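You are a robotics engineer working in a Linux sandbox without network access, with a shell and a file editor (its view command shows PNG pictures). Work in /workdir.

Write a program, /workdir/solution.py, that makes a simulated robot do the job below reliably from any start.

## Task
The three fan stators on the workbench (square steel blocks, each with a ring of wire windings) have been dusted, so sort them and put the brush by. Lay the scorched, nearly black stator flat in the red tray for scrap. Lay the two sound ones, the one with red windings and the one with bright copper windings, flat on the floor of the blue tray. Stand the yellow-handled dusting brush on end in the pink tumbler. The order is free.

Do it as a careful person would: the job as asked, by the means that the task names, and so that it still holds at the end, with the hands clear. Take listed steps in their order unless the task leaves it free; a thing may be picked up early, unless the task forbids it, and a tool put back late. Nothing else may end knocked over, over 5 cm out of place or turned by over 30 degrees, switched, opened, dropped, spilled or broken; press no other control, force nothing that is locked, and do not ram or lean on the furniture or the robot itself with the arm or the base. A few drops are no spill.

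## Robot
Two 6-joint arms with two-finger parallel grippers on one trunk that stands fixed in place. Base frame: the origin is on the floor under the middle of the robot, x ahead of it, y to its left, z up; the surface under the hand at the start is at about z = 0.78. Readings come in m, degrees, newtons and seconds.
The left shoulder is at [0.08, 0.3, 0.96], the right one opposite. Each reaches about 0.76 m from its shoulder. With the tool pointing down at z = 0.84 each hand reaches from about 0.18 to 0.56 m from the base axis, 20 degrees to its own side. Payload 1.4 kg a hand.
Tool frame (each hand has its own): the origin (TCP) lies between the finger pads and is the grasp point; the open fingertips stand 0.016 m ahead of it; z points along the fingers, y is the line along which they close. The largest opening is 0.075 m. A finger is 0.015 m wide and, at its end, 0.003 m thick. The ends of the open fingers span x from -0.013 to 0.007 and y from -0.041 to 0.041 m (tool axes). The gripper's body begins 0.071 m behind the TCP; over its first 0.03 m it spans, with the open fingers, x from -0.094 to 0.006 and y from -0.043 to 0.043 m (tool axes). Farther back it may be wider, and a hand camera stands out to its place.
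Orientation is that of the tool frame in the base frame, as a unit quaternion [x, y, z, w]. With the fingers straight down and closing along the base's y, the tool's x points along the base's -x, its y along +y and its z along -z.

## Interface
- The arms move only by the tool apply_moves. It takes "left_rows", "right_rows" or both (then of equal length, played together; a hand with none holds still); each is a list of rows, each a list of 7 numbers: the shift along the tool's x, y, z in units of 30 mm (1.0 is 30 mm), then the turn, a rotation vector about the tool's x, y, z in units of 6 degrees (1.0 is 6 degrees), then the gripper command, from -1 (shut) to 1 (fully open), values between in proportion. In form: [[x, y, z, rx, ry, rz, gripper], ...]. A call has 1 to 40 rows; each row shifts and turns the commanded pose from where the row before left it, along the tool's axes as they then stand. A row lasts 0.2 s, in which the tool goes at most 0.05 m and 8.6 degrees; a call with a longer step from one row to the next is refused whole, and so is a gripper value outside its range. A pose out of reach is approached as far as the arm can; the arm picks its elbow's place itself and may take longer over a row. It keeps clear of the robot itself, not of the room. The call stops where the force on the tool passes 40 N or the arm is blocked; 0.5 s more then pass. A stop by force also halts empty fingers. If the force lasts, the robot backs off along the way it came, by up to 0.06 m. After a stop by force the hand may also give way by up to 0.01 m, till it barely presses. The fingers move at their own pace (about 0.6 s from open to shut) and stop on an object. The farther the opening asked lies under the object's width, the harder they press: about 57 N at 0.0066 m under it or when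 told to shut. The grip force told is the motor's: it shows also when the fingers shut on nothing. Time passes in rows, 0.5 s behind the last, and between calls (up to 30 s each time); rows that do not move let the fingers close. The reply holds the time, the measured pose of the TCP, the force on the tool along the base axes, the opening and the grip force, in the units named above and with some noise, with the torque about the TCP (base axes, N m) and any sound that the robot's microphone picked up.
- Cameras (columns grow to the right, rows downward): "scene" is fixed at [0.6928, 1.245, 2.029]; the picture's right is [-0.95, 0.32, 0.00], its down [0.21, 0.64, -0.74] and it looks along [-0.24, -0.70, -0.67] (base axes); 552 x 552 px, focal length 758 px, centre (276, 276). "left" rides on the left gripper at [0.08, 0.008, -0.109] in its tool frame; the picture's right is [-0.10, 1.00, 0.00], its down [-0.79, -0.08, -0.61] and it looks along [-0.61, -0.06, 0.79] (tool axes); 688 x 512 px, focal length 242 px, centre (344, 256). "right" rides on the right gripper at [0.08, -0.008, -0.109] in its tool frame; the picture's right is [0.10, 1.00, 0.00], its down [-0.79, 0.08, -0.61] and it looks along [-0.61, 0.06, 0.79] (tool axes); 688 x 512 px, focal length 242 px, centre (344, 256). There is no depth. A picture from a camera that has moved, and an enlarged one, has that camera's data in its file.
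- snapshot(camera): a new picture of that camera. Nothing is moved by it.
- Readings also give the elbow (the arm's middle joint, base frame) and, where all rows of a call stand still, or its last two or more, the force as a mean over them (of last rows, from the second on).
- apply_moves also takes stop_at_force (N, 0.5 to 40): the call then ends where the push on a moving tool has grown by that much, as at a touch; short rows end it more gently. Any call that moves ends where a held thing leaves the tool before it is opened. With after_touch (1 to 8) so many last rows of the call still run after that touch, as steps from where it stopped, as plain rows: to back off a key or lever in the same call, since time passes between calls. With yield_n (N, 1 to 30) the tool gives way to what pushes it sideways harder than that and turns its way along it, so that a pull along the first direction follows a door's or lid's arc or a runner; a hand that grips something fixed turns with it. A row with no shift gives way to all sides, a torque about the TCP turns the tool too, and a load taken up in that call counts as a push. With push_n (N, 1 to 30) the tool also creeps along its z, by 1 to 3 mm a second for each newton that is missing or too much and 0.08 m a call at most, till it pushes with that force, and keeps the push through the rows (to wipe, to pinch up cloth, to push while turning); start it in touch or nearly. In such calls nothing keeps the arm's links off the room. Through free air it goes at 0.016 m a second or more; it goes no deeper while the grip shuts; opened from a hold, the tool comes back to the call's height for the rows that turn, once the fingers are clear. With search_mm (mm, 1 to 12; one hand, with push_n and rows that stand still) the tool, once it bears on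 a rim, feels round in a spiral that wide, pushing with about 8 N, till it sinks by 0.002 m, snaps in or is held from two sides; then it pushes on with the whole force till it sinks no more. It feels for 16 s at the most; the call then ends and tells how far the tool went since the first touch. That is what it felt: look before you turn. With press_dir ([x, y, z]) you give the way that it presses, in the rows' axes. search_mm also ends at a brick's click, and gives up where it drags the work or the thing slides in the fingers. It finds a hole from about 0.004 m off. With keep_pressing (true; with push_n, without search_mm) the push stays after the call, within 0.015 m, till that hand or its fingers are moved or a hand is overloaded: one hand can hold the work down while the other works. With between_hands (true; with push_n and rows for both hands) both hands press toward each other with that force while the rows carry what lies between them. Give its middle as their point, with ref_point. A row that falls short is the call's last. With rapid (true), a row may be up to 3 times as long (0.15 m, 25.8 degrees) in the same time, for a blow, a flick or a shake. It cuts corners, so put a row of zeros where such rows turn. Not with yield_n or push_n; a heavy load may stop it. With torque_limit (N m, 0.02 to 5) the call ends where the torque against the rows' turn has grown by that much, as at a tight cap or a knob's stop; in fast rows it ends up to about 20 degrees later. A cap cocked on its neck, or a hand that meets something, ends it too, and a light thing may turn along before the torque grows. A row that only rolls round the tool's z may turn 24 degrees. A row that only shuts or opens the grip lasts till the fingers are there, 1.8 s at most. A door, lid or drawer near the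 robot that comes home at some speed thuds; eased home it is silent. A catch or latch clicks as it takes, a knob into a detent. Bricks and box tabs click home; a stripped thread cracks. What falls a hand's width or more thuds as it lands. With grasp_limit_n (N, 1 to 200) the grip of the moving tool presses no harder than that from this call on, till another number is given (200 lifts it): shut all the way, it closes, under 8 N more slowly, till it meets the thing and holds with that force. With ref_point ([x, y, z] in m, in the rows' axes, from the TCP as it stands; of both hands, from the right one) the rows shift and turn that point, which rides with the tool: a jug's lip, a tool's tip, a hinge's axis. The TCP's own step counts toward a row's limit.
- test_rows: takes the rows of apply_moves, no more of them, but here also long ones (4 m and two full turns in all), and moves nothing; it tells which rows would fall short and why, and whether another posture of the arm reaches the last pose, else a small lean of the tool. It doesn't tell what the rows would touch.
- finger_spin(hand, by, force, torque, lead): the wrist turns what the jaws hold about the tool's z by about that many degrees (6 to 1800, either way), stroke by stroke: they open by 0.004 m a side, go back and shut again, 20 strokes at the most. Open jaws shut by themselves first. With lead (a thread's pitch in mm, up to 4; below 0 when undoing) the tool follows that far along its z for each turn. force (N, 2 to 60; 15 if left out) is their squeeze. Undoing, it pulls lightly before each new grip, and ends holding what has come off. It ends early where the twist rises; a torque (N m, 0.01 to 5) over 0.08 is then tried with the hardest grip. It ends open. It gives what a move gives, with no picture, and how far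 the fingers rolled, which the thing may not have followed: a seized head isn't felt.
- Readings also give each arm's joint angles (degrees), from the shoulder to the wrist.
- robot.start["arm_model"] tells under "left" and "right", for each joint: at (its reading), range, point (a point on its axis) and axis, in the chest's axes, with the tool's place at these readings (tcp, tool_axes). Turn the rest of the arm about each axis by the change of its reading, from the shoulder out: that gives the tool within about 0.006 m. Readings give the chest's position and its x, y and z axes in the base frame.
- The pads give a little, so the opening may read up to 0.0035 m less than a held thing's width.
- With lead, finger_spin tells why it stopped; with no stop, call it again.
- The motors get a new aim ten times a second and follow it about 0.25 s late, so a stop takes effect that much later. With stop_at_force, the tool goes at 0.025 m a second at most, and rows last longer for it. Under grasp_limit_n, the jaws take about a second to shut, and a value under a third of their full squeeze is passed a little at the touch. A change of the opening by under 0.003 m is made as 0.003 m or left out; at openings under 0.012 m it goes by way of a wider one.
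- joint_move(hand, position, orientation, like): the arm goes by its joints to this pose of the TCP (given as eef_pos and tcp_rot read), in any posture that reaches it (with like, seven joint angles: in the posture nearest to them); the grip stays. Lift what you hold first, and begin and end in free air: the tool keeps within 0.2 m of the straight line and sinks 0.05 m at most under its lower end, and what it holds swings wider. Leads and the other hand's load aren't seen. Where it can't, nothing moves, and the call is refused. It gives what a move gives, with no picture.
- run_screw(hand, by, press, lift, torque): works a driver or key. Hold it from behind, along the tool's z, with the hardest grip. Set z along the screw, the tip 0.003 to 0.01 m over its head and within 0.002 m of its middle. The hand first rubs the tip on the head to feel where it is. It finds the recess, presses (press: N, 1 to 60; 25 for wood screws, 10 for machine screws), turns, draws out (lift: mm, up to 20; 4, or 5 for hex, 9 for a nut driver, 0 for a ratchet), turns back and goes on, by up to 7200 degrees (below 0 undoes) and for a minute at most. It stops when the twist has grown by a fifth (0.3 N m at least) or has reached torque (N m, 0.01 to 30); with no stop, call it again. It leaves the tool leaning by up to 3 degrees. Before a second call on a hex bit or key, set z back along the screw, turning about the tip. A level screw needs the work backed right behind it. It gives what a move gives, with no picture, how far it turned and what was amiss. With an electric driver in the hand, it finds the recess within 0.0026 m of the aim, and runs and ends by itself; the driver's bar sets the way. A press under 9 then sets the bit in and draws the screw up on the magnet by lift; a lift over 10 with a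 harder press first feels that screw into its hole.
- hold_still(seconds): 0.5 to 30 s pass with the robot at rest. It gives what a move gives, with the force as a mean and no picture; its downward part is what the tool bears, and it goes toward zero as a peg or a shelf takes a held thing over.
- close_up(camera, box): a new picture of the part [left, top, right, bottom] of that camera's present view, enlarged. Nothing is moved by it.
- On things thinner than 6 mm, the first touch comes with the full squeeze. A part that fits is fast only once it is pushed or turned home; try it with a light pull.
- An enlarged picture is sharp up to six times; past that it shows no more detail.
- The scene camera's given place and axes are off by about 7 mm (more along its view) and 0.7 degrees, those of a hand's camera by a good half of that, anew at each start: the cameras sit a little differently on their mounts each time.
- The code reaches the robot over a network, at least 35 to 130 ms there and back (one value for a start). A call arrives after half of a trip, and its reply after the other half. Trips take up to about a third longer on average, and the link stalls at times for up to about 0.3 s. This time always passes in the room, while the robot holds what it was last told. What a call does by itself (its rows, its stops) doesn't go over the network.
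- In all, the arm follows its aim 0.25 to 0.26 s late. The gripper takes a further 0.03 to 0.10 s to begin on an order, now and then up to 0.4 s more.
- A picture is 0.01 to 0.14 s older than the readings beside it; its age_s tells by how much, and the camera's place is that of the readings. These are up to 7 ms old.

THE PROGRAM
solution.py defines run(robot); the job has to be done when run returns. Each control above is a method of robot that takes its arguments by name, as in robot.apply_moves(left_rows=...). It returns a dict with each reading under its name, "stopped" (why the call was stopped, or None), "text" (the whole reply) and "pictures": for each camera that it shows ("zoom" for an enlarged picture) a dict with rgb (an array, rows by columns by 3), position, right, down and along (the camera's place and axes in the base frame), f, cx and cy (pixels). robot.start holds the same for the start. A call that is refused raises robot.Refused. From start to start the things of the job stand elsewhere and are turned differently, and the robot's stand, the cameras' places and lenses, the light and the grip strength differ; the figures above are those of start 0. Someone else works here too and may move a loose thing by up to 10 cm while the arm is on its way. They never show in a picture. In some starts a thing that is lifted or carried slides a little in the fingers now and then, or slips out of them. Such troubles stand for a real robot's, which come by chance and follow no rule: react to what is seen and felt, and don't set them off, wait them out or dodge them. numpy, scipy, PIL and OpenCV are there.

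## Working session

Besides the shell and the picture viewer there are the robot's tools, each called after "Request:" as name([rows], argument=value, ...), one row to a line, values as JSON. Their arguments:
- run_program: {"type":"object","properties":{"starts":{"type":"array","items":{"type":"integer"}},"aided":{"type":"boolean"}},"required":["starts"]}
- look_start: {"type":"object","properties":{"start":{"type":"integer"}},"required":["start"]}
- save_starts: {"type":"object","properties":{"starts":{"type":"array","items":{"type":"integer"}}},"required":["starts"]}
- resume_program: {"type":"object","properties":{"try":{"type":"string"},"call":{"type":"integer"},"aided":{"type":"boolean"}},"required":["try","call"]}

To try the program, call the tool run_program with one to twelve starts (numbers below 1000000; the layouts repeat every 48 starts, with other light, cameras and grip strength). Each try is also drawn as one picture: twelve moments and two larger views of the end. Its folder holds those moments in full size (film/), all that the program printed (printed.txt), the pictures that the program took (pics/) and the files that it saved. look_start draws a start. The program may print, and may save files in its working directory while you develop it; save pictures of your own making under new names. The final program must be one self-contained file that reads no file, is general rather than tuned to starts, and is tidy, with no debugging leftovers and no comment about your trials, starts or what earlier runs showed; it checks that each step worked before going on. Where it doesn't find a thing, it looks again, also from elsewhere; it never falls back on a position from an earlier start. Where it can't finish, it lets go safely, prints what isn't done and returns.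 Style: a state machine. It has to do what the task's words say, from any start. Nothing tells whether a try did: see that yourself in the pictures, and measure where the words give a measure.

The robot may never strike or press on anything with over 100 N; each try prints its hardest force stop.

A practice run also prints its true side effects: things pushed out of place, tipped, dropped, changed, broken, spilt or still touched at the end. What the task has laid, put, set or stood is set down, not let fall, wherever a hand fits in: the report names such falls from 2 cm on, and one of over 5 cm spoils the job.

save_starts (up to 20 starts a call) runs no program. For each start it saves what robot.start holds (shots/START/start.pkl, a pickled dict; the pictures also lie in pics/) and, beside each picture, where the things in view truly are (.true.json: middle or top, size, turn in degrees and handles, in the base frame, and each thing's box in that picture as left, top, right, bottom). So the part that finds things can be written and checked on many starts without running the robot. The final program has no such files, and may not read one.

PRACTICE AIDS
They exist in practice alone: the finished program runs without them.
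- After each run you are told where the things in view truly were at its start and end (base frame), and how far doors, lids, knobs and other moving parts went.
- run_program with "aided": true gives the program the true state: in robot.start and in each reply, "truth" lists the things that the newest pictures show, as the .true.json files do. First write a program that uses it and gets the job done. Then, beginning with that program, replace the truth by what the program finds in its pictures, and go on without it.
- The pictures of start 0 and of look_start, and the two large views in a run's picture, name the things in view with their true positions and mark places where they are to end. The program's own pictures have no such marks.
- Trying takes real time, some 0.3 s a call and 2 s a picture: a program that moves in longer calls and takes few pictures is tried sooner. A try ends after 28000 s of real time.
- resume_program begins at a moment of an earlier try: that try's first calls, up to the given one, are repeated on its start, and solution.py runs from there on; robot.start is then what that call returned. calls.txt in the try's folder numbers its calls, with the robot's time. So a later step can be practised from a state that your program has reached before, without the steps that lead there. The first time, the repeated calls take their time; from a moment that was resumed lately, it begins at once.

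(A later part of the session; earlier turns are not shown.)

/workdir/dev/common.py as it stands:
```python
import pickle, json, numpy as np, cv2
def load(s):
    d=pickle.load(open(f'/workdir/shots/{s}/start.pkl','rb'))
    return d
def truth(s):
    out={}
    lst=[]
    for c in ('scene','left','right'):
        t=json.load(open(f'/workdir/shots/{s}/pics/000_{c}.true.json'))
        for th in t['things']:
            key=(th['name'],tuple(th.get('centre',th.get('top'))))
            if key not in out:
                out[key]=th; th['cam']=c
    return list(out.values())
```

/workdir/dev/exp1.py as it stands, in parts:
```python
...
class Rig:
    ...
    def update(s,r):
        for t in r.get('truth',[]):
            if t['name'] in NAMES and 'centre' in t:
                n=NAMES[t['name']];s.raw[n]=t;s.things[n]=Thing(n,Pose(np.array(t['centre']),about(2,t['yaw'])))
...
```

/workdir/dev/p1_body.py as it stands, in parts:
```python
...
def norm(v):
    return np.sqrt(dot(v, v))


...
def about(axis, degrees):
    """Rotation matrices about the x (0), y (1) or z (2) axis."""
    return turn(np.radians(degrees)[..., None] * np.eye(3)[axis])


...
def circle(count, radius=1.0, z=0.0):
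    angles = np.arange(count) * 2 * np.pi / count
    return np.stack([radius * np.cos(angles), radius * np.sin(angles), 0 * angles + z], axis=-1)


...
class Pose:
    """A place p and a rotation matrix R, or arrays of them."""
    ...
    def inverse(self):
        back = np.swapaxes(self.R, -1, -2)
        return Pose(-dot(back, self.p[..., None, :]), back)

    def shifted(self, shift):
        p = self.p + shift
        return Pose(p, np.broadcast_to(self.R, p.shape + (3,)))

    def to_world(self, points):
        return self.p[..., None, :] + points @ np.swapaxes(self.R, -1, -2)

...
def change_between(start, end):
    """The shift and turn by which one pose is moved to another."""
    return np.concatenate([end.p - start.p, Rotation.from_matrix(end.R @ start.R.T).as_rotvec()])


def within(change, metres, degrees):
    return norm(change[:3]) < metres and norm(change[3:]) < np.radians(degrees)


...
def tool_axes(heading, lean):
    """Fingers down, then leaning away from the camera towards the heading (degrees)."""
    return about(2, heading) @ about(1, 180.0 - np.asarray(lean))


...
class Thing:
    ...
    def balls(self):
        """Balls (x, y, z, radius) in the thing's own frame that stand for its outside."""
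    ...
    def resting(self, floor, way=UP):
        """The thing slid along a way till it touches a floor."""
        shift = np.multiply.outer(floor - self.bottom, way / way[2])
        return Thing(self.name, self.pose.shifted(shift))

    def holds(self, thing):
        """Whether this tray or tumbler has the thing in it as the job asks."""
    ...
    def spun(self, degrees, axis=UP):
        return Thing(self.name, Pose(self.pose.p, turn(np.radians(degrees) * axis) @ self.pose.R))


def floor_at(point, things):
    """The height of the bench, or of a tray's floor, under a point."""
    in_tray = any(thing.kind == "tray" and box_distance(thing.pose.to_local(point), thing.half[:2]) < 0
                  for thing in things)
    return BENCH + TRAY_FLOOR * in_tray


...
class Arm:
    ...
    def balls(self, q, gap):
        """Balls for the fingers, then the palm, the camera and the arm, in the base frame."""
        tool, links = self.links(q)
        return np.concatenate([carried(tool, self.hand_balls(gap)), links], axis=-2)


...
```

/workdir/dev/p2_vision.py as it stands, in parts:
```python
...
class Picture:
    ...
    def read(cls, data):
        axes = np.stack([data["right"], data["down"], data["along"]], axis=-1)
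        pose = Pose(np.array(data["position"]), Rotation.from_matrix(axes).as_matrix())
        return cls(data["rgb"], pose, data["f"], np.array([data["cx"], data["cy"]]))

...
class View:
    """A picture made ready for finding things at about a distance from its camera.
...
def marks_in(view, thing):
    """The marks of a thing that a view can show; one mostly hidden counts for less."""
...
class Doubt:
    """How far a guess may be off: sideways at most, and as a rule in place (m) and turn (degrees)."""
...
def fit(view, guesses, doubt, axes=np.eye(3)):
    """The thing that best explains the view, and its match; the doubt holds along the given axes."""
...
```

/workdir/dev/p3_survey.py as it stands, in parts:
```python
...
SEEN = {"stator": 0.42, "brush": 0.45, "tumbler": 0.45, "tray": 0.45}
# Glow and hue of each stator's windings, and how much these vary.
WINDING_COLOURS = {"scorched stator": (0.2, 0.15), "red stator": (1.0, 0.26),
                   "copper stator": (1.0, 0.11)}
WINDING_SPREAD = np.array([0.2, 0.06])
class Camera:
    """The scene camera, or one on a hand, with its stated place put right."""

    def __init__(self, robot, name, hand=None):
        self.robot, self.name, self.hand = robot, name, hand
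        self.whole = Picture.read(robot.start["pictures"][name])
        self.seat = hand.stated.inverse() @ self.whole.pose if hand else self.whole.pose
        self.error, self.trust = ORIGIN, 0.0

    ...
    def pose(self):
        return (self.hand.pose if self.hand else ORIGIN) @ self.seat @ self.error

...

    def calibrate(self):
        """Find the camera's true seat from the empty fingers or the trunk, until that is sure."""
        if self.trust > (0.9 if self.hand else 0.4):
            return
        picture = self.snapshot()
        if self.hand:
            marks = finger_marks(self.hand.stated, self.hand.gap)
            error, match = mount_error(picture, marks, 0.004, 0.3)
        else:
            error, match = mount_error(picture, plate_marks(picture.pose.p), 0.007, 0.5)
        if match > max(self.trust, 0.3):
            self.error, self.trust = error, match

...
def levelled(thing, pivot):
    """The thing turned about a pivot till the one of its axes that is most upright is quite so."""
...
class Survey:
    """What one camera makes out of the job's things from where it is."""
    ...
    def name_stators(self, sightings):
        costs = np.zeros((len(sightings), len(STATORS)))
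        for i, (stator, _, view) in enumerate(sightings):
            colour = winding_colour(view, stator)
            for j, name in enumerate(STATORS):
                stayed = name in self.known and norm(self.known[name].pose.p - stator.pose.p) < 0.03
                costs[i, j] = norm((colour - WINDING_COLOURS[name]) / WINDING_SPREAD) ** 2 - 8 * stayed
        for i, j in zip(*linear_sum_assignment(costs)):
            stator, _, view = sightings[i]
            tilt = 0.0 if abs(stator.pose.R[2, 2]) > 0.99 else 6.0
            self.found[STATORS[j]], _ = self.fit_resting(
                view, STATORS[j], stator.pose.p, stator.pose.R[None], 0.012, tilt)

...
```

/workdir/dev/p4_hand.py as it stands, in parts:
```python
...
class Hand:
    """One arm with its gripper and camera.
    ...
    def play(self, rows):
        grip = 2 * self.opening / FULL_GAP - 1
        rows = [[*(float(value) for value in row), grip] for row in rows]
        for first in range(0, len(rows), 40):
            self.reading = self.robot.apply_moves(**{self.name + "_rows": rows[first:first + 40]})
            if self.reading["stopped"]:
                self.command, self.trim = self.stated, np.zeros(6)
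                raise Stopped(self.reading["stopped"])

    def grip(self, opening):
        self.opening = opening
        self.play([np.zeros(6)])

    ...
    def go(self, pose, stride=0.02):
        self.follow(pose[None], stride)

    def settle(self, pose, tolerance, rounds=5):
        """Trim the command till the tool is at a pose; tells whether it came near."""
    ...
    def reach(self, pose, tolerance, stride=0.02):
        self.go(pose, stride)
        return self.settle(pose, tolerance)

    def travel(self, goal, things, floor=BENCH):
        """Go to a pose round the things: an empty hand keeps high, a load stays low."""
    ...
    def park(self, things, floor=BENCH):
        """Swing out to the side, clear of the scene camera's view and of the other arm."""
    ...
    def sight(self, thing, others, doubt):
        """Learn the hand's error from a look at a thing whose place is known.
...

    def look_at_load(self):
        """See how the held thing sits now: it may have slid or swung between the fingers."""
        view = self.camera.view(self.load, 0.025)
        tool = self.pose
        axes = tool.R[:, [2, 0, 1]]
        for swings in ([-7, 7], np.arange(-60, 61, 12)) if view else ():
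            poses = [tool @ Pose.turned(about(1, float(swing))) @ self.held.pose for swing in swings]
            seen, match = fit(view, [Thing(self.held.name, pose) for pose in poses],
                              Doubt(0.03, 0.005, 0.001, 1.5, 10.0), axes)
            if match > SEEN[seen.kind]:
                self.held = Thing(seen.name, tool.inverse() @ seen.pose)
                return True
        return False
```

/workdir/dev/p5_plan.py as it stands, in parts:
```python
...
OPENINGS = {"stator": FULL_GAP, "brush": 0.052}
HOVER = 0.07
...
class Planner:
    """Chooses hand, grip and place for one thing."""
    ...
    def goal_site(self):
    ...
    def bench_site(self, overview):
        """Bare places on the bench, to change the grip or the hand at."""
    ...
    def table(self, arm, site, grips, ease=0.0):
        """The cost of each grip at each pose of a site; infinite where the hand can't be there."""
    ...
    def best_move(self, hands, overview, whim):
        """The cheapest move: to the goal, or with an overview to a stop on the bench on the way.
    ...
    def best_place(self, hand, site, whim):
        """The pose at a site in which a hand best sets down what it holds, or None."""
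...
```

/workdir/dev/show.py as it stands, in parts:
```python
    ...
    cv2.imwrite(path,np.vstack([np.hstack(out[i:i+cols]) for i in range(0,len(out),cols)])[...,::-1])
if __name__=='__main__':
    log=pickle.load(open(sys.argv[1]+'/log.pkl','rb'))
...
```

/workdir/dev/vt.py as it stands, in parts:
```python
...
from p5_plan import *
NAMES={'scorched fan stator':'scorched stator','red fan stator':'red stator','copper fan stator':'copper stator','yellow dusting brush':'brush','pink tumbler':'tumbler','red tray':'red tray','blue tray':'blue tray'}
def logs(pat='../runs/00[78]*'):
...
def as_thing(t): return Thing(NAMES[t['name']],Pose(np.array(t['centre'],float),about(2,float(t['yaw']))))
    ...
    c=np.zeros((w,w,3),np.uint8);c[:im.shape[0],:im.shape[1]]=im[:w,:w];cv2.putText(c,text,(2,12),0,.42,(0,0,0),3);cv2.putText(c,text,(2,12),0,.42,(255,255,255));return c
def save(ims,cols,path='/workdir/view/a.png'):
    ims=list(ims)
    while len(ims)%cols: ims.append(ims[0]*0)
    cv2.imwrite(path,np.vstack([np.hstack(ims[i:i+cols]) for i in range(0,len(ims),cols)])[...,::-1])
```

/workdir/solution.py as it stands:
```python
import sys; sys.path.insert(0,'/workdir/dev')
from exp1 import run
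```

```bash
cd /workdir/dev; python3 - <<'E'
s=open('p3_survey.py').read()
s=s.replace('''{"scorched stator": (0.2, 0.15), "red stator": (1.0, 0.26),
                   "copper stator": (1.0, 0.11)}''','''{"scorched stator": (0.1, 0.11), "red stator": (0.85, 0.24),
                   "copper stator": (0.75, 0.08)}''').replace("- 8 * stayed","- 25 * stayed")
open('p3_survey.py','w').write(s)
E
cat > p6_job.py <<'E'
from p5_plan import *
#--

# ---------------------------------------------------------------- the job

GRIP_WIDTHS = {"stator": (0.05, 0.068), "brush": (0.008, 0.034)}
MOST_TRIES = 8
MOST_AIMS = 5
MOST_STOPS = 15
GOOD_ENOUGH = 4.0
LOOKOUTS = [(0.48, 0.0), (0.42, -0.3), (0.42, 0.3), (0.12, -0.55), (0.12, 0.55)]


class State(Enum):
    START = auto()
    SURVEY = auto()
    SEARCH = auto()
    CHOOSE = auto()
    APPROACH = auto()
    GRASP = auto()
    CARRY = auto()
    AIM = auto()
    SET_DOWN = auto()
    RELEASE = auto()
    RECOVER = auto()
    DONE = auto()


class Job:
    """The state machine. Each state is a method that gives the next state."""

    def __init__(self, robot):
        self.hands = [Hand(robot, "left"), Hand(robot, "right")]
        self.scene = Camera(robot, "scene")
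        self.hand = self.hands[0]  # the one at work
        self.things = {}           # where each thing was last seen
        self.clues = {}            # where a missing thing was lost from view
        self.laid = set()          # the things that were set down gently at their goals
        self.tries, self.searches = Counter(), Counter()
        self.stops = self.aims = 0
        self.overview = self.move = self.place = None
        self.chance = np.random.default_rng(0)

    def run(self):
        state = State.START
        while state is not State.DONE:
            try:
                state = getattr(self, state.name.lower())()
            except Stopped as reason:
                print(f"Stopped in {state.name}: {reason}")
                self.stops += 1
                state = State.RECOVER if self.stops <= MOST_STOPS else State.DONE
        undone = [f"the {name} is not in the {GOALS[name]}" for name in GOALS if not self.placed(name)]
        print("Not done: " + "; ".join(undone) if undone else "All done.")

    # ---- what is known

    def others(self, *names):
        return [thing for thing in self.things.values() if thing.name not in names]

    def placed(self, name):
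        container = self.things.get(GOALS[name])
        return name in self.things and bool(container) and container.holds(self.things[name])

    def forget(self, name, clue):
        self.things.pop(name, None)
        self.laid.discard(name)
        self.clues[name] = clue

    def whim(self, failures):
        return lambda shape: 0.6 * max(failures - 1, 0) * self.chance.random(shape)

    def planner(self, name):
        return Planner(name, self.things, self.scene.pose.p)

    def holding(self):
        held = self.hand.held
        return bool(held) and GRIP_WIDTHS[held.kind][0] < self.hand.gap < GRIP_WIDTHS[held.kind][1]

    # ---- finding the things

    def start(self):
        for self.hand in self.hands:
            if self.hand.pose.p[2] < BENCH + 0.17:
                self.hand.go(self.hand.pose.shifted(0.09 * UP), 0.04)
            self.hand.park([], BENCH + 0.1)
        return State.SURVEY

    def survey(self):
        for self.hand in self.hands:
            self.hand.park(self.others())
        self.scene.calibrate()
        survey = Survey(self.scene, self.things)
        self.overview = survey.overview
        self.things.update(survey.found)
        return State.SEARCH

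    def search(self):
        """Look from above with the hands' cameras for what the scene camera has not shown."""
        missing = [name for name in SIZES if name not in self.things and self.searches[name] < 3]
        self.searches.update(missing)
        clues = [self.clues[name][:2] for name in missing if name in self.clues]
        for spot in clues + LOOKOUTS:
            if all(name in self.things for name in missing):
                break
            self.hand = self.hands[int(spot[1] < 0)]
            way = np.array(spot) - self.hand.arm.base[:2]
            heading = np.degrees(np.arctan2(way[1], way[0]))
            out = np.clip(norm(way) - 0.1, 0.22, 0.46)
            lookout = Pose(self.hand.arm.base + about(2, heading) @ [out, 0, 0.04], tool_axes(heading, 20.0))
            self.hand.travel(lookout, self.others(), BENCH + 0.1)
            self.hand.camera.calibrate()
            self.things = {**Survey(self.hand.camera, self.things).found, **self.things}
            self.hand.park(self.others(), BENCH + 0.1)
        return State.CHOOSE

    def choose(self):
        """Take the easiest thing next; go by way of the bench where the direct move is poor."""
        open_names = [name for name in GOALS
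                      if name in self.things and GOALS[name] in self.things
                      and self.tries[name] < MOST_TRIES
                      and not (self.placed(name) and (name in self.laid or name == "brush"))]

        def moves(overview):
            found = [self.planner(name).best_move(self.hands, overview, self.whim(self.tries[name]))
                     for name in open_names if not (overview and self.placed(name))]
            return [move for move in found if move]

        options = moves(None)
        if all(move.cost > GOOD_ENOUGH for move in options):
            options += moves(self.overview)
        if not options:
            return State.DONE
        self.move = min(options, key=lambda move: move.cost + 1.5 * (move.name == "brush"))
        self.hand = self.move.hand
        self.tries[self.move.name] += 1
        return State.APPROACH

    # ---- taking up

    def approach(self):
        """Come down over the thing in two steps, with a look after each."""
        hand, name = self.hand, self.move.name
        thing, grasp = self.things[name], self.move.pick @ self.move.grip
        hand.opening = OPENINGS[thing.kind]
        hand.travel(grasp.shifted(HOVER * UP), self.others())
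        hand.camera.calibrate()
        near = 0.035 if thing.kind == "stator" else 0.025
        for height, doubt in ((HOVER, Doubt(0.04, 0.008, 0.007, 3.0, 4.0)),
                              (near, Doubt(0.012, 0.002, 0.002, 1.0, 1.5))):
            if not hand.reach(grasp.shifted(height * UP), 0.006 if height == HOVER else 0.002):
                return State.RECOVER
            seen, in_place = hand.sight(thing, self.others(name), doubt)
            if not in_place:
                self.forget(name, thing.pose.p)
                if seen:
                    seen = levelled(seen, hand.pose.p)
                    self.things[name] = seen.resting(floor_at(seen.pose.p, self.others()))
                return State.RECOVER
        return State.GRASP if hand.settle(grasp.shifted(near * UP), 0.0015) else State.RECOVER

    def grasp(self):
        hand, name = self.hand, self.move.name
        thing, grasp = self.things[name], self.move.pick @ self.move.grip
        if thing.kind == "stator":
            hand.go(grasp, 0.008)
            if hand.pose.p[2] > grasp.p[2] + 0.012:
                return State.RECOVER
            hand.settle(grasp, 0.003, rounds=2)
        else:
            hand.go(grasp.shifted(-0.008 * UP), 0.006)  # the fingertips rest on the bench
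        hand.grip(0.0)
        hand.held = Thing(name, self.move.grip.inverse())
        if not self.holding():
            hand.held = None
            hand.grip(OPENINGS[thing.kind])
            return State.RECOVER
        self.forget(name, thing.pose.p)
        hand.trim[2] += 0.012 * (thing.kind == "stator")
        in_tray = floor_at(thing.pose.p, self.others()) > BENCH
        hand.reach(grasp.shifted((HOVER if in_tray else 0.045) * UP), 0.008, 0.012)
        self.aims = 0
        return State.CARRY

    # ---- setting down

    def carry(self):
        """Choose the place for the thing as it really sits in the hand, and go over it."""
        hand, move = self.hand, self.move
        if not self.holding():
            return State.RECOVER
        hand.look_at_load()
        self.aims += 1
        planner, self.place = self.planner(move.name), None
        if self.aims <= MOST_AIMS:
            if move.site.container:
                move.site = planner.goal_site()
            self.place = planner.best_place(hand, move.site, self.whim(self.aims - 1))
        if self.place is None:
            move.site = planner.bench_site(self.overview)
            self.place = planner.best_place(hand, move.site, self.whim(0))
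        if self.place is None:
            back = Thing(move.name, move.pick @ move.grip @ hand.held.pose).resting(BENCH)
            self.place = back.pose
        hand.travel(self.tool_over(move.site.rise), self.others())
        return State.AIM

    def tool_over(self, height):
        """The tool's pose with its load at a height over its place."""
        return (self.place @ self.hand.held.pose.inverse()).shifted(height * UP)

    def container_stays(self):
        """Look with the scene camera whether the container is where it was; note it if not."""
        container = self.move.site.container
        view = self.scene.view(container, 0.08, [self.hand.load], self.hand.balls())
        if view is None:
            return container.kind == "tray"
        spins = [0.0] if container.kind == "tumbler" else np.arange(-45, 46, 15.0)
        seen, match = fit(view, [container.spun(spin) for spin in spins], Doubt(0.11, 0.005, 0, 0, 4.0))
        if match < SEEN[container.kind]:
            return container.kind == "tray"
        if within(change_between(container.pose, seen.pose), 0.012, 6 if container.kind == "tray" else 999):
            return True
        shift = seen.pose @ container.pose.inverse()
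        for thing in self.others():
            if thing is container or thing.kind == "stator" and container.holds(thing):
                self.things[thing.name] = Thing(thing.name, shift @ thing.pose)
        return False

    def sight_brush(self):
        """Learn the hand's error from the scene camera's view of the held brush."""
        hand, brush = self.hand, self.hand.load
        view = self.scene.view(brush, 0.02, self.others(), hand.balls())
        if view is None:
            return False
        seen, match = fit(view, [brush.spun(spin) for spin in (-5, 5)], Doubt(0.04, 0.009, 0.004, 3.0, 4.0))
        if match > SEEN["brush"]:
            hand.error = change_between(hand.stated, seen.pose @ hand.held.pose.inverse())
        return match > SEEN["brush"]

    def aim(self):
        """Over the place, check the container and the load, and line the one up with the other."""
        hand, site = self.hand, self.move.site
        hand.settle(self.tool_over(site.rise), 0.006)
        for _ in range(3 if site.container else 0):
            hand.look_at_load()
            if not self.container_stays():
                return State.CARRY
            if site.container.kind == "tumbler":
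                sure = self.sight_brush()
            else:
                blockers = self.others(site.container.name) + [hand.load]
                _, sure = hand.sight(site.container, blockers, Doubt(0.024, 0.007, 0.007, 2.5, 4.0))
            off = change_between(hand.pose, self.tool_over(site.rise))
            if not (sure and within(off, 0.045, 20.0) and hand.reach(self.tool_over(site.rise), 0.003)):
                return State.CARRY
            if within(off, 0.012, 6.0):
                break
        return State.SET_DOWN

    def set_down(self):
        hand, site = self.hand, self.move.site
        if site.container and site.container.kind == "tumbler":
            entered = hand.reach(self.tool_over(0.05), 0.004, 0.012) and self.container_stays()
            down = entered and hand.reach(self.tool_over(0.0), 0.004, 0.01) and self.container_stays()
        else:
            hand.reach(self.tool_over(0.02), 0.004, 0.012)
            hand.trim[2] = -0.005  # the floor takes over the weight
            hand.go(self.tool_over(0.0), 0.006)
            down = hand.load.pose.p[2] < self.place.p[2] + 0.012
        if self.holding() and (down or self.aims > MOST_AIMS):
            return State.RELEASE
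        return State.RECOVER

    def release(self):
        """Open, draw back, and see that the thing has stayed."""
        hand, container = self.hand, self.move.site.container
        thing = Thing(self.move.name, self.place)
        hand.held = None
        hand.grip(FULL_GAP if container else OPENINGS[thing.kind])
        self.things[thing.name] = thing
        if container:
            self.laid.add(thing.name)
        if container and container.kind == "tumbler":
            back = hand.pose.shifted(0.012 * UP - 0.05 * hand.pose.R[:, 2])
            hand.go(back, 0.012)
            hand.go(back.shifted(0.07 * UP))
        else:
            hand.trim[:] = 0
            hand.go(hand.pose.shifted(HOVER * UP), 0.012)
            _, in_place = hand.sight(thing, self.others(thing.name), Doubt(0.018, 0.005, 0.004, 2.0, 4.0))
            if not in_place:
                self.clues[thing.name] = self.things.pop(thing.name).pose.p
        return State.SURVEY

    def recover(self):
        """Rise clear; go on carrying what is still held, else look afresh."""
        hand = self.hand
        if hand.held and hand.gap < 0.005:
            self.clues[hand.held.name], hand.held = hand.pose.p, None
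            hand.trim[:] = 0
        if hand.held:
            hand.reach(hand.pose.shifted(max(0.02, self.clear_height() - hand.load.bottom) * UP), 0.008)
            return State.CARRY if self.holding() else State.RECOVER
        if hand.pose.p[2] < BENCH + 0.16:
            hand.go(hand.pose.shifted(0.06 * UP), 0.015)
        return State.SURVEY

    def clear_height(self):
        return BENCH + self.move.site.rise


def run(robot):
    Job(robot).run()
E
cat > build.py <<'E'
import sys
parts=['p1_body','p2_vision','p3_survey','p4_hand','p5_plan','p6_job']
out=''
for p in parts:
    s=open(f'/workdir/dev/{p}.py').read()
    out+=s if p==parts[0] else '\n\n'+s.split('#--\n',1)[1].lstrip('\n')
open('/workdir/dev/whole.py','w').write(out)
if 'final' in sys.argv: open('/workdir/solution.py','w').write(out)
else: open('/workdir/solution.py','w').write("import sys\nsys.path.insert(0,'/workdir/dev')\nfrom trace_run import run\n")
print(len(out.splitlines()),'lines')
E
cat > trace_run.py <<'E'
"""dev wrapper: runs whole.py, tracing states, fits, plans; the program itself gets no truth"""
import pickle,time,traceback,numpy as np,cv2
import whole as W
NAMES={'scorched fan stator':'scorched stator','red fan stator':'red stator','copper fan stator':'copper stator','yellow dusting brush':'brush','pink tumbler':'tumbler','red tray':'red tray','blue tray':'blue tray'}
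L=[];FITS=[];TR={};S={'t':0,'n':0,'state':''}
def say(*a): L.append(f"{S['n']:3d} {S['t']:5.1f} "+' '.join(str(x) for x in a))
def mm(v): return str((np.asarray(v)*1000).round().astype(int).tolist()).replace(' ','')
def c6(c): return mm(c[:3])+str(np.degrees(c[3:]).round().astype(int).tolist()).replace(' ','')
class Proxy:
    def __init__(s,r): s.r=r;s.start=r.start;s.Refused=r.Refused;s.note(r.start)
    def note(s,r):
        S['t']=r.get('time_s',S['t'])
        for t in r.get('truth',[]):
            if t['name'] in NAMES and 'centre' in t: TR[NAMES[t['name']]]=t
    def __getattr__(s,k):
        def f(**kw):
            r=getattr(s.r,k)(**kw);S['n']+=1;s.note(r)
            if r.get('stopped'): say('  STOP',r['stopped'][:100])
            if k=='apply_moves':
                h='left' if 'left_rows' in kw else 'right';F=np.linalg.norm(r[h+'_force'])
                if F>22: say('  force',np.round(r[h+'_force']))
                if 'hear' in r['text'] or 'sound' in r['text']: say('  sound',[l for l in r['text'].split('\n') if 'hear' in l or 'sound' in l])
            return r
        return f
def wrap(o,name,after):
    g=getattr(o,name)
    def f(*a,**k):
        r=g(*a,**k);after(r,*a,**k);return r
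    setattr(o,name,f)
def on_fit(r,view,guesses,doubt,axes=None):
    th,m=r;FITS.append(dict(n=S['n'],state=S['state'],rgb=cv2.imencode('.jpg',view.picture.rgb,[1,95])[1],pose=(view.picture.pose.p,view.picture.pose.R),f=view.picture.focal,c=view.picture.centre,name=th.name,p=th.pose.p,R=th.pose.R,match=m,guess=[(g.pose.p,g.pose.R) for g in guesses],doubt=tuple(vars(doubt).values()),marks=[(k.feature,k.weight,th.pose.to_world(k.points)) for k in W.marks_in(view,th)],truth=TR.get(th.name)))
    if S['state'] not in('survey','search'): say('  fit',th.name,f'{m:.2f}','d',c6(W.change_between(W.Pose(guesses[0].pose.p,guesses[len(guesses)//2].pose.R),th.pose))[:-1].split('][')[0]+']')
def run(robot):
    t0=time.time();wrap(W,'fit',on_fit)
    wrap(W.Hand,'settle',lambda r,h,pose,tol,**k:say('  settle',r,c6(W.change_between(h.pose,pose)),'trim',c6(h.trim)) if not r or W.norm(pose.p-h.pose.p)>tol else None)
    wrap(W.Hand,'sight',lambda r,h,th,*a:say('  sight',th.name,r[1],'err',c6(h.error)))
    wrap(W.Job,'sight_brush',lambda r,j:say('  sight_brush',r,'err',c6(j.hand.error),'vs truth',mm(j.hand.load.pose.p-TR['brush']['centre']) if TR else ''))
    wrap(W.Hand,'look_at_load',lambda r,h:say('  load',r,c6(W.change_between(J.move.grip.inverse(),h.held.pose)),'gap',h.gap))
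    wrap(W.Camera,'calibrate',lambda r,c:say('  cal',c.name,round(c.trust,2)) if S.get(c.name)!=c.trust and not S.update({c.name:c.trust}) else None)
    wrap(W.Survey,'__init__',lambda r,s,c,k:say('  found',c.name,' '.join(n[:3]+n.split()[-1][:2]+(mm((t.pose.p-TR[n]['centre'])[:2]) if n in TR else mm(t.pose.p[:2]))+('' if abs(t.pose.R[2,2])>.99 else f'tilt{np.degrees(np.arccos(abs(t.pose.R[2,2]))):.0f}') for n,t in s.found.items())))
    def chosen(r,j):
        if r is W.State.APPROACH:
            m=j.move;g=m.pick@m.grip;say('  move',m.name,m.hand.name,f'cost {m.cost:.1f}','lean',round(np.degrees(np.arcsin(-g.R[2,0]))),'grip',mm(m.grip.p),'to',m.site.container and m.site.container.name)
    wrap(W.Job,'choose',chosen)
    for st in W.State:
        n=st.name.lower()
        if n=='done': continue
        def mk(n,g):
            def f(j):
                S['state']=n;h=j.hand
                say(n.upper(),*(('z',mm([h.load.pose.p[2]-j.place.p[2]]),'true',mm(np.array(TR[j.move.name]['centre'])-j.place.p) if TR else '') if n=='release' else ()));return g(j)
            return f
        setattr(W.Job,n,mk(n,getattr(W.Job,n)))
    try:
        J=W.Job(Proxy(robot));J.run()
    except Exception: say(traceback.format_exc());print(traceback.format_exc()[-700:])
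    finally:
        open('trace.txt','w').write('\n'.join(L)+'\n');pickle.dump(FITS,open('fits.pkl','wb'))
        print('calls',S['n'],'t',S['t'],'real',round(time.time()-t0),'tries',dict(J.tries))
E
cat > fits.py <<'E'
"""python3 fits.py RUN from_call to_call [name-part]: draw the fits"""
import sys,pickle,glob,cv2,numpy as np
def drawfit(e,w):
    rgb=cv2.imdecode(e['rgb'],1);k=w/max(rgb.shape[:2]);im=cv2.resize(rgb,None,fx=k,fy=k,interpolation=cv2.INTER_AREA)
    for f,wt,P in e['marks']:
        l=(P-e['pose'][0])@e['pose'][1]
        for u,v in (e['c']+e['f']*l[:,:2]/np.maximum(l[:,2:],.005))*k:
            if wt>0 and abs(u)<1e4 and abs(v)<1e4: cv2.circle(im,(int(u*8-4),int(v*8-4)),24 if f=='hole' else 5,(0,255,0) if f in('edge','hole') else (0,255,255),1 if f=='hole' else -1,cv2.LINE_AA,3)
    c=np.zeros((w,w,3),np.uint8);c[:im.shape[0],:im.shape[1]]=im[:w,:w];t=f"{e['n']} {e['state'][:7]} {e['name'][:10]} {e['match']:.2f}"
    cv2.putText(c,t,(2,12),0,.42,(0,0,0),3);cv2.putText(c,t,(2,12),0,.42,(255,255,255));return c
def save(ims,cols):
    while len(ims)%cols: ims.append(ims[0]*0)
    cv2.imwrite('/workdir/view/a.png',np.vstack([np.hstack(ims[i:i+cols]) for i in range(0,len(ims),cols)])[...,::-1])
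if __name__=='__main__':
    F=pickle.load(open(sorted(glob.glob(f'/workdir/runs/*{sys.argv[1]}'))[-1]+'/fits.pkl','rb'))
    F=[e for e in F if int(sys.argv[2])<=e['n']<=int(sys.argv[3]) and (len(sys.argv)<5 or any(k in e['name']+e['state'] for k in sys.argv[4:]))]
    cols=4 if len(F)<=8 else 6;save([drawfit(e,min(400,1600//cols)) for e in F[:24]],cols);print(len(F))
E
python3 build.py
cat > t26.py <<'E'
# planner statistics on the 48 layouts
from vt import *
from common import *
import types
H=[types.SimpleNamespace(arm=Arm(1),name='L'),types.SimpleNamespace(arm=Arm(-1),name='R')]
z=lambda s:np.zeros(s);t0=time.time()
for s in range(48):
    T={NAMES[t['name']]:as_thing(t) for t in truth(s) if t['name'] in NAMES and 'centre' in t};pic=Picture.read(load(s)['pictures']['scene']);todo=list(GOALS);out=[];ov=None
    if len(T)<7: print(s,'incomplete');continue
    while todo and len(out)<8:
        o=[m for m in (Planner(n,T,pic.pose.p).best_move(H,None,z) for n in todo) if m]
        if all(m.cost>4 for m in o):
            ov=ov or View(pic,1.25*(pic.pose.p[2]-BENCH));o+=[m for m in (Planner(n,T,pic.pose.p).best_move(H,ov,z) for n in todo) if m]
        if not o: out.append('NONE '+str(todo));break
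        m=min(o,key=lambda m:m.cost+1.5*(m.name=='brush'));P=Planner(m.name,T,pic.pose.p);c=P.table(m.hand.arm,m.site,m.grip[None])[:,0];T[m.name]=Thing(m.name,m.site.poses[c.argmin()]);g=m.pick@m.grip
        out.append(f"{m.name[:3]}{m.hand.name}{m.cost:.1f}/{np.degrees(np.arcsin(-g.R[2,0])):.0f}"+('' if m.site.container else '*STAGE')+('*DOWN' if m.name=='brush' and m.site.container and T[m.name].pose.R[2,0]<0 else ''))
        if m.site.container: todo.remove(m.name)
    print(s,*out,end=' || ' if s%2==0 else '\n')
print(time.time()-t0)
E
python3 t26.py
```

```text
1538 lines
0 redR0.2/0 scoL0.5/0 copR0.7/25 bruR0.9/-5 || 1 redR0.3/15 scoL0.5/0 copR1.6/40 bruR0.4/-5
2 scoL0.5/0 copR0.8/35 redR1.3/35 bruR0.5/-5 || 3 scoL0.5/0 copR0.6/30 redR1.1/35 bruR1.0/-10
4 redR0.5/25 scoL0.5/5 copR1.3/40 bruR0.6/-5 || 5 redR0.4/20 scoL0.5/0 copR1.3/40 bruL0.8/-5
6 redR0.5/25 copR1.0/35 scoL1.1/30 bruR1.7/-5 || 7 redR0.4/15 scoL0.5/0 copR0.7/25 bruL1.7/15
8 redR0.4/20 scoL1.0/30 bruR1.0/0 copR3.2/50 || 9 scoL0.5/0 copR0.6/30 redR0.8/25 bruR0.4/-5
10 redR0.2/0 scoR0.7/10 bruR0.6/-10 copR2.2/-15 || 11 redR0.4/20 scoL0.5/5 copR1.2/40 bruL1.0/25
12 redR0.5/25 scoL0.5/0 copR1.2/40 bruR0.4/-10 || 13 redR0.5/-5 scoL0.5/0 copR1.0/30 bruR0.4/-5
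14 copR0.2/10 scoL0.5/0 redR1.1/35 bruL0.9/0 || 15 scoL1.7/25 copR0.8/35 bruR1.3/0 redR4.0/50
16 copR0.2/0 scoL0.6/0 redR1.0/30 bruL0.4/-5 || 17 copR0.3/15 scoL0.5/0 redR1.1/35 bruR0.4/-5
18 scoL0.5/0 redR0.6/-10 copR0.9/30 bruR0.8/0 || 19 copR0.2/5 scoL0.5/0 redR0.6/20 bruR0.4/-10
20 redR0.7/30 scoL0.9/-5 copR2.3/45 bruR3.4/15 || 21 scoL0.5/0 copR1.2/40 redR1.4/40 bruR2.5/10
22 redR0.2/10 scoL0.5/0 copR1.3/40 bruR0.4/-10 || 23 scoL0.5/0 redR0.7/30 copR4.2/50 bruL4.4/30*STAGE bruL1.3/5
24 scoL0.5/0 redR1.8/45 copR2.1/40 bruR0.7/-5 || 25 redR0.2/0 copR0.5/10 scoL0.5/0 bruR0.8/-5
26 scoL0.5/0 copR0.5/-15 redR0.9/30 bruR0.5/-5 || 27 redR0.4/20 scoL0.5/5 bruR1.0/-10 copR4.4/50
28 redR0.2/0 scoL1.5/35 copR1.6/45 bruR0.4/-10 || 29 scoL0.5/0 redR0.7/30 copR2.2/45 bruR0.8/0
30 redR0.2/10 copR0.5/-5 scoL0.5/0 bruR0.4/-10 || 31 redR0.5/25 scoL1.1/30 copR1.4/40 bruR1.2/30
32 redR0.4/15 scoL0.5/0 copR0.9/25 bruR3.3/0*DOWN || 33 redR0.2/5 scoL0.7/0 copR0.9/30 bruR0.5/-5
34 copR0.2/5 scoL0.5/0 redR0.8/25 bruL1.0/-5 || 35 scoL0.5/5 redR1.2/35 copR1.6/40 bruL1.2/-20
36 scoL0.5/0 redR1.5/40 bruL1.2/30 copR3.1/50 || 37 scoL0.5/5 bruL4.9/15*DOWN copL5.5/55 NONE ['red stator']
38 redR0.5/25 scoL0.5/5 copR0.9/30 bruR3.1/-5*DOWN || 39 scoL0.5/0 copR1.0/40 redR1.6/40 bruR0.8/-10
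40 redR0.4/20 scoL0.5/0 copR1.0/30 bruL1.3/35 || 41 scoL0.5/0 redR1.2/40 copR4.0/50 bruR2.2/25*STAGE bruR0.4/-10
42 scoL0.5/0 redR0.7/30 copR1.2/40 bruR0.9/0 || 43 scoL0.6/25 redR0.7/30 copR1.5/45 bruR1.2/35
44 scoL0.6/25 redR0.9/35 bruL1.7/35 NONE ['copper stator'] || 45 scoL0.5/0 redR0.8/30 bruL0.4/-10 copR5.6/55
46 redR0.5/25 scoL0.6/20 bruR0.4/-10 copL4.6/40*STAGE copR0.4/0 || 47 scoL0.5/0 copR0.6/30 redR0.9/30 bruR0.6/-5
53.859968423843384
```

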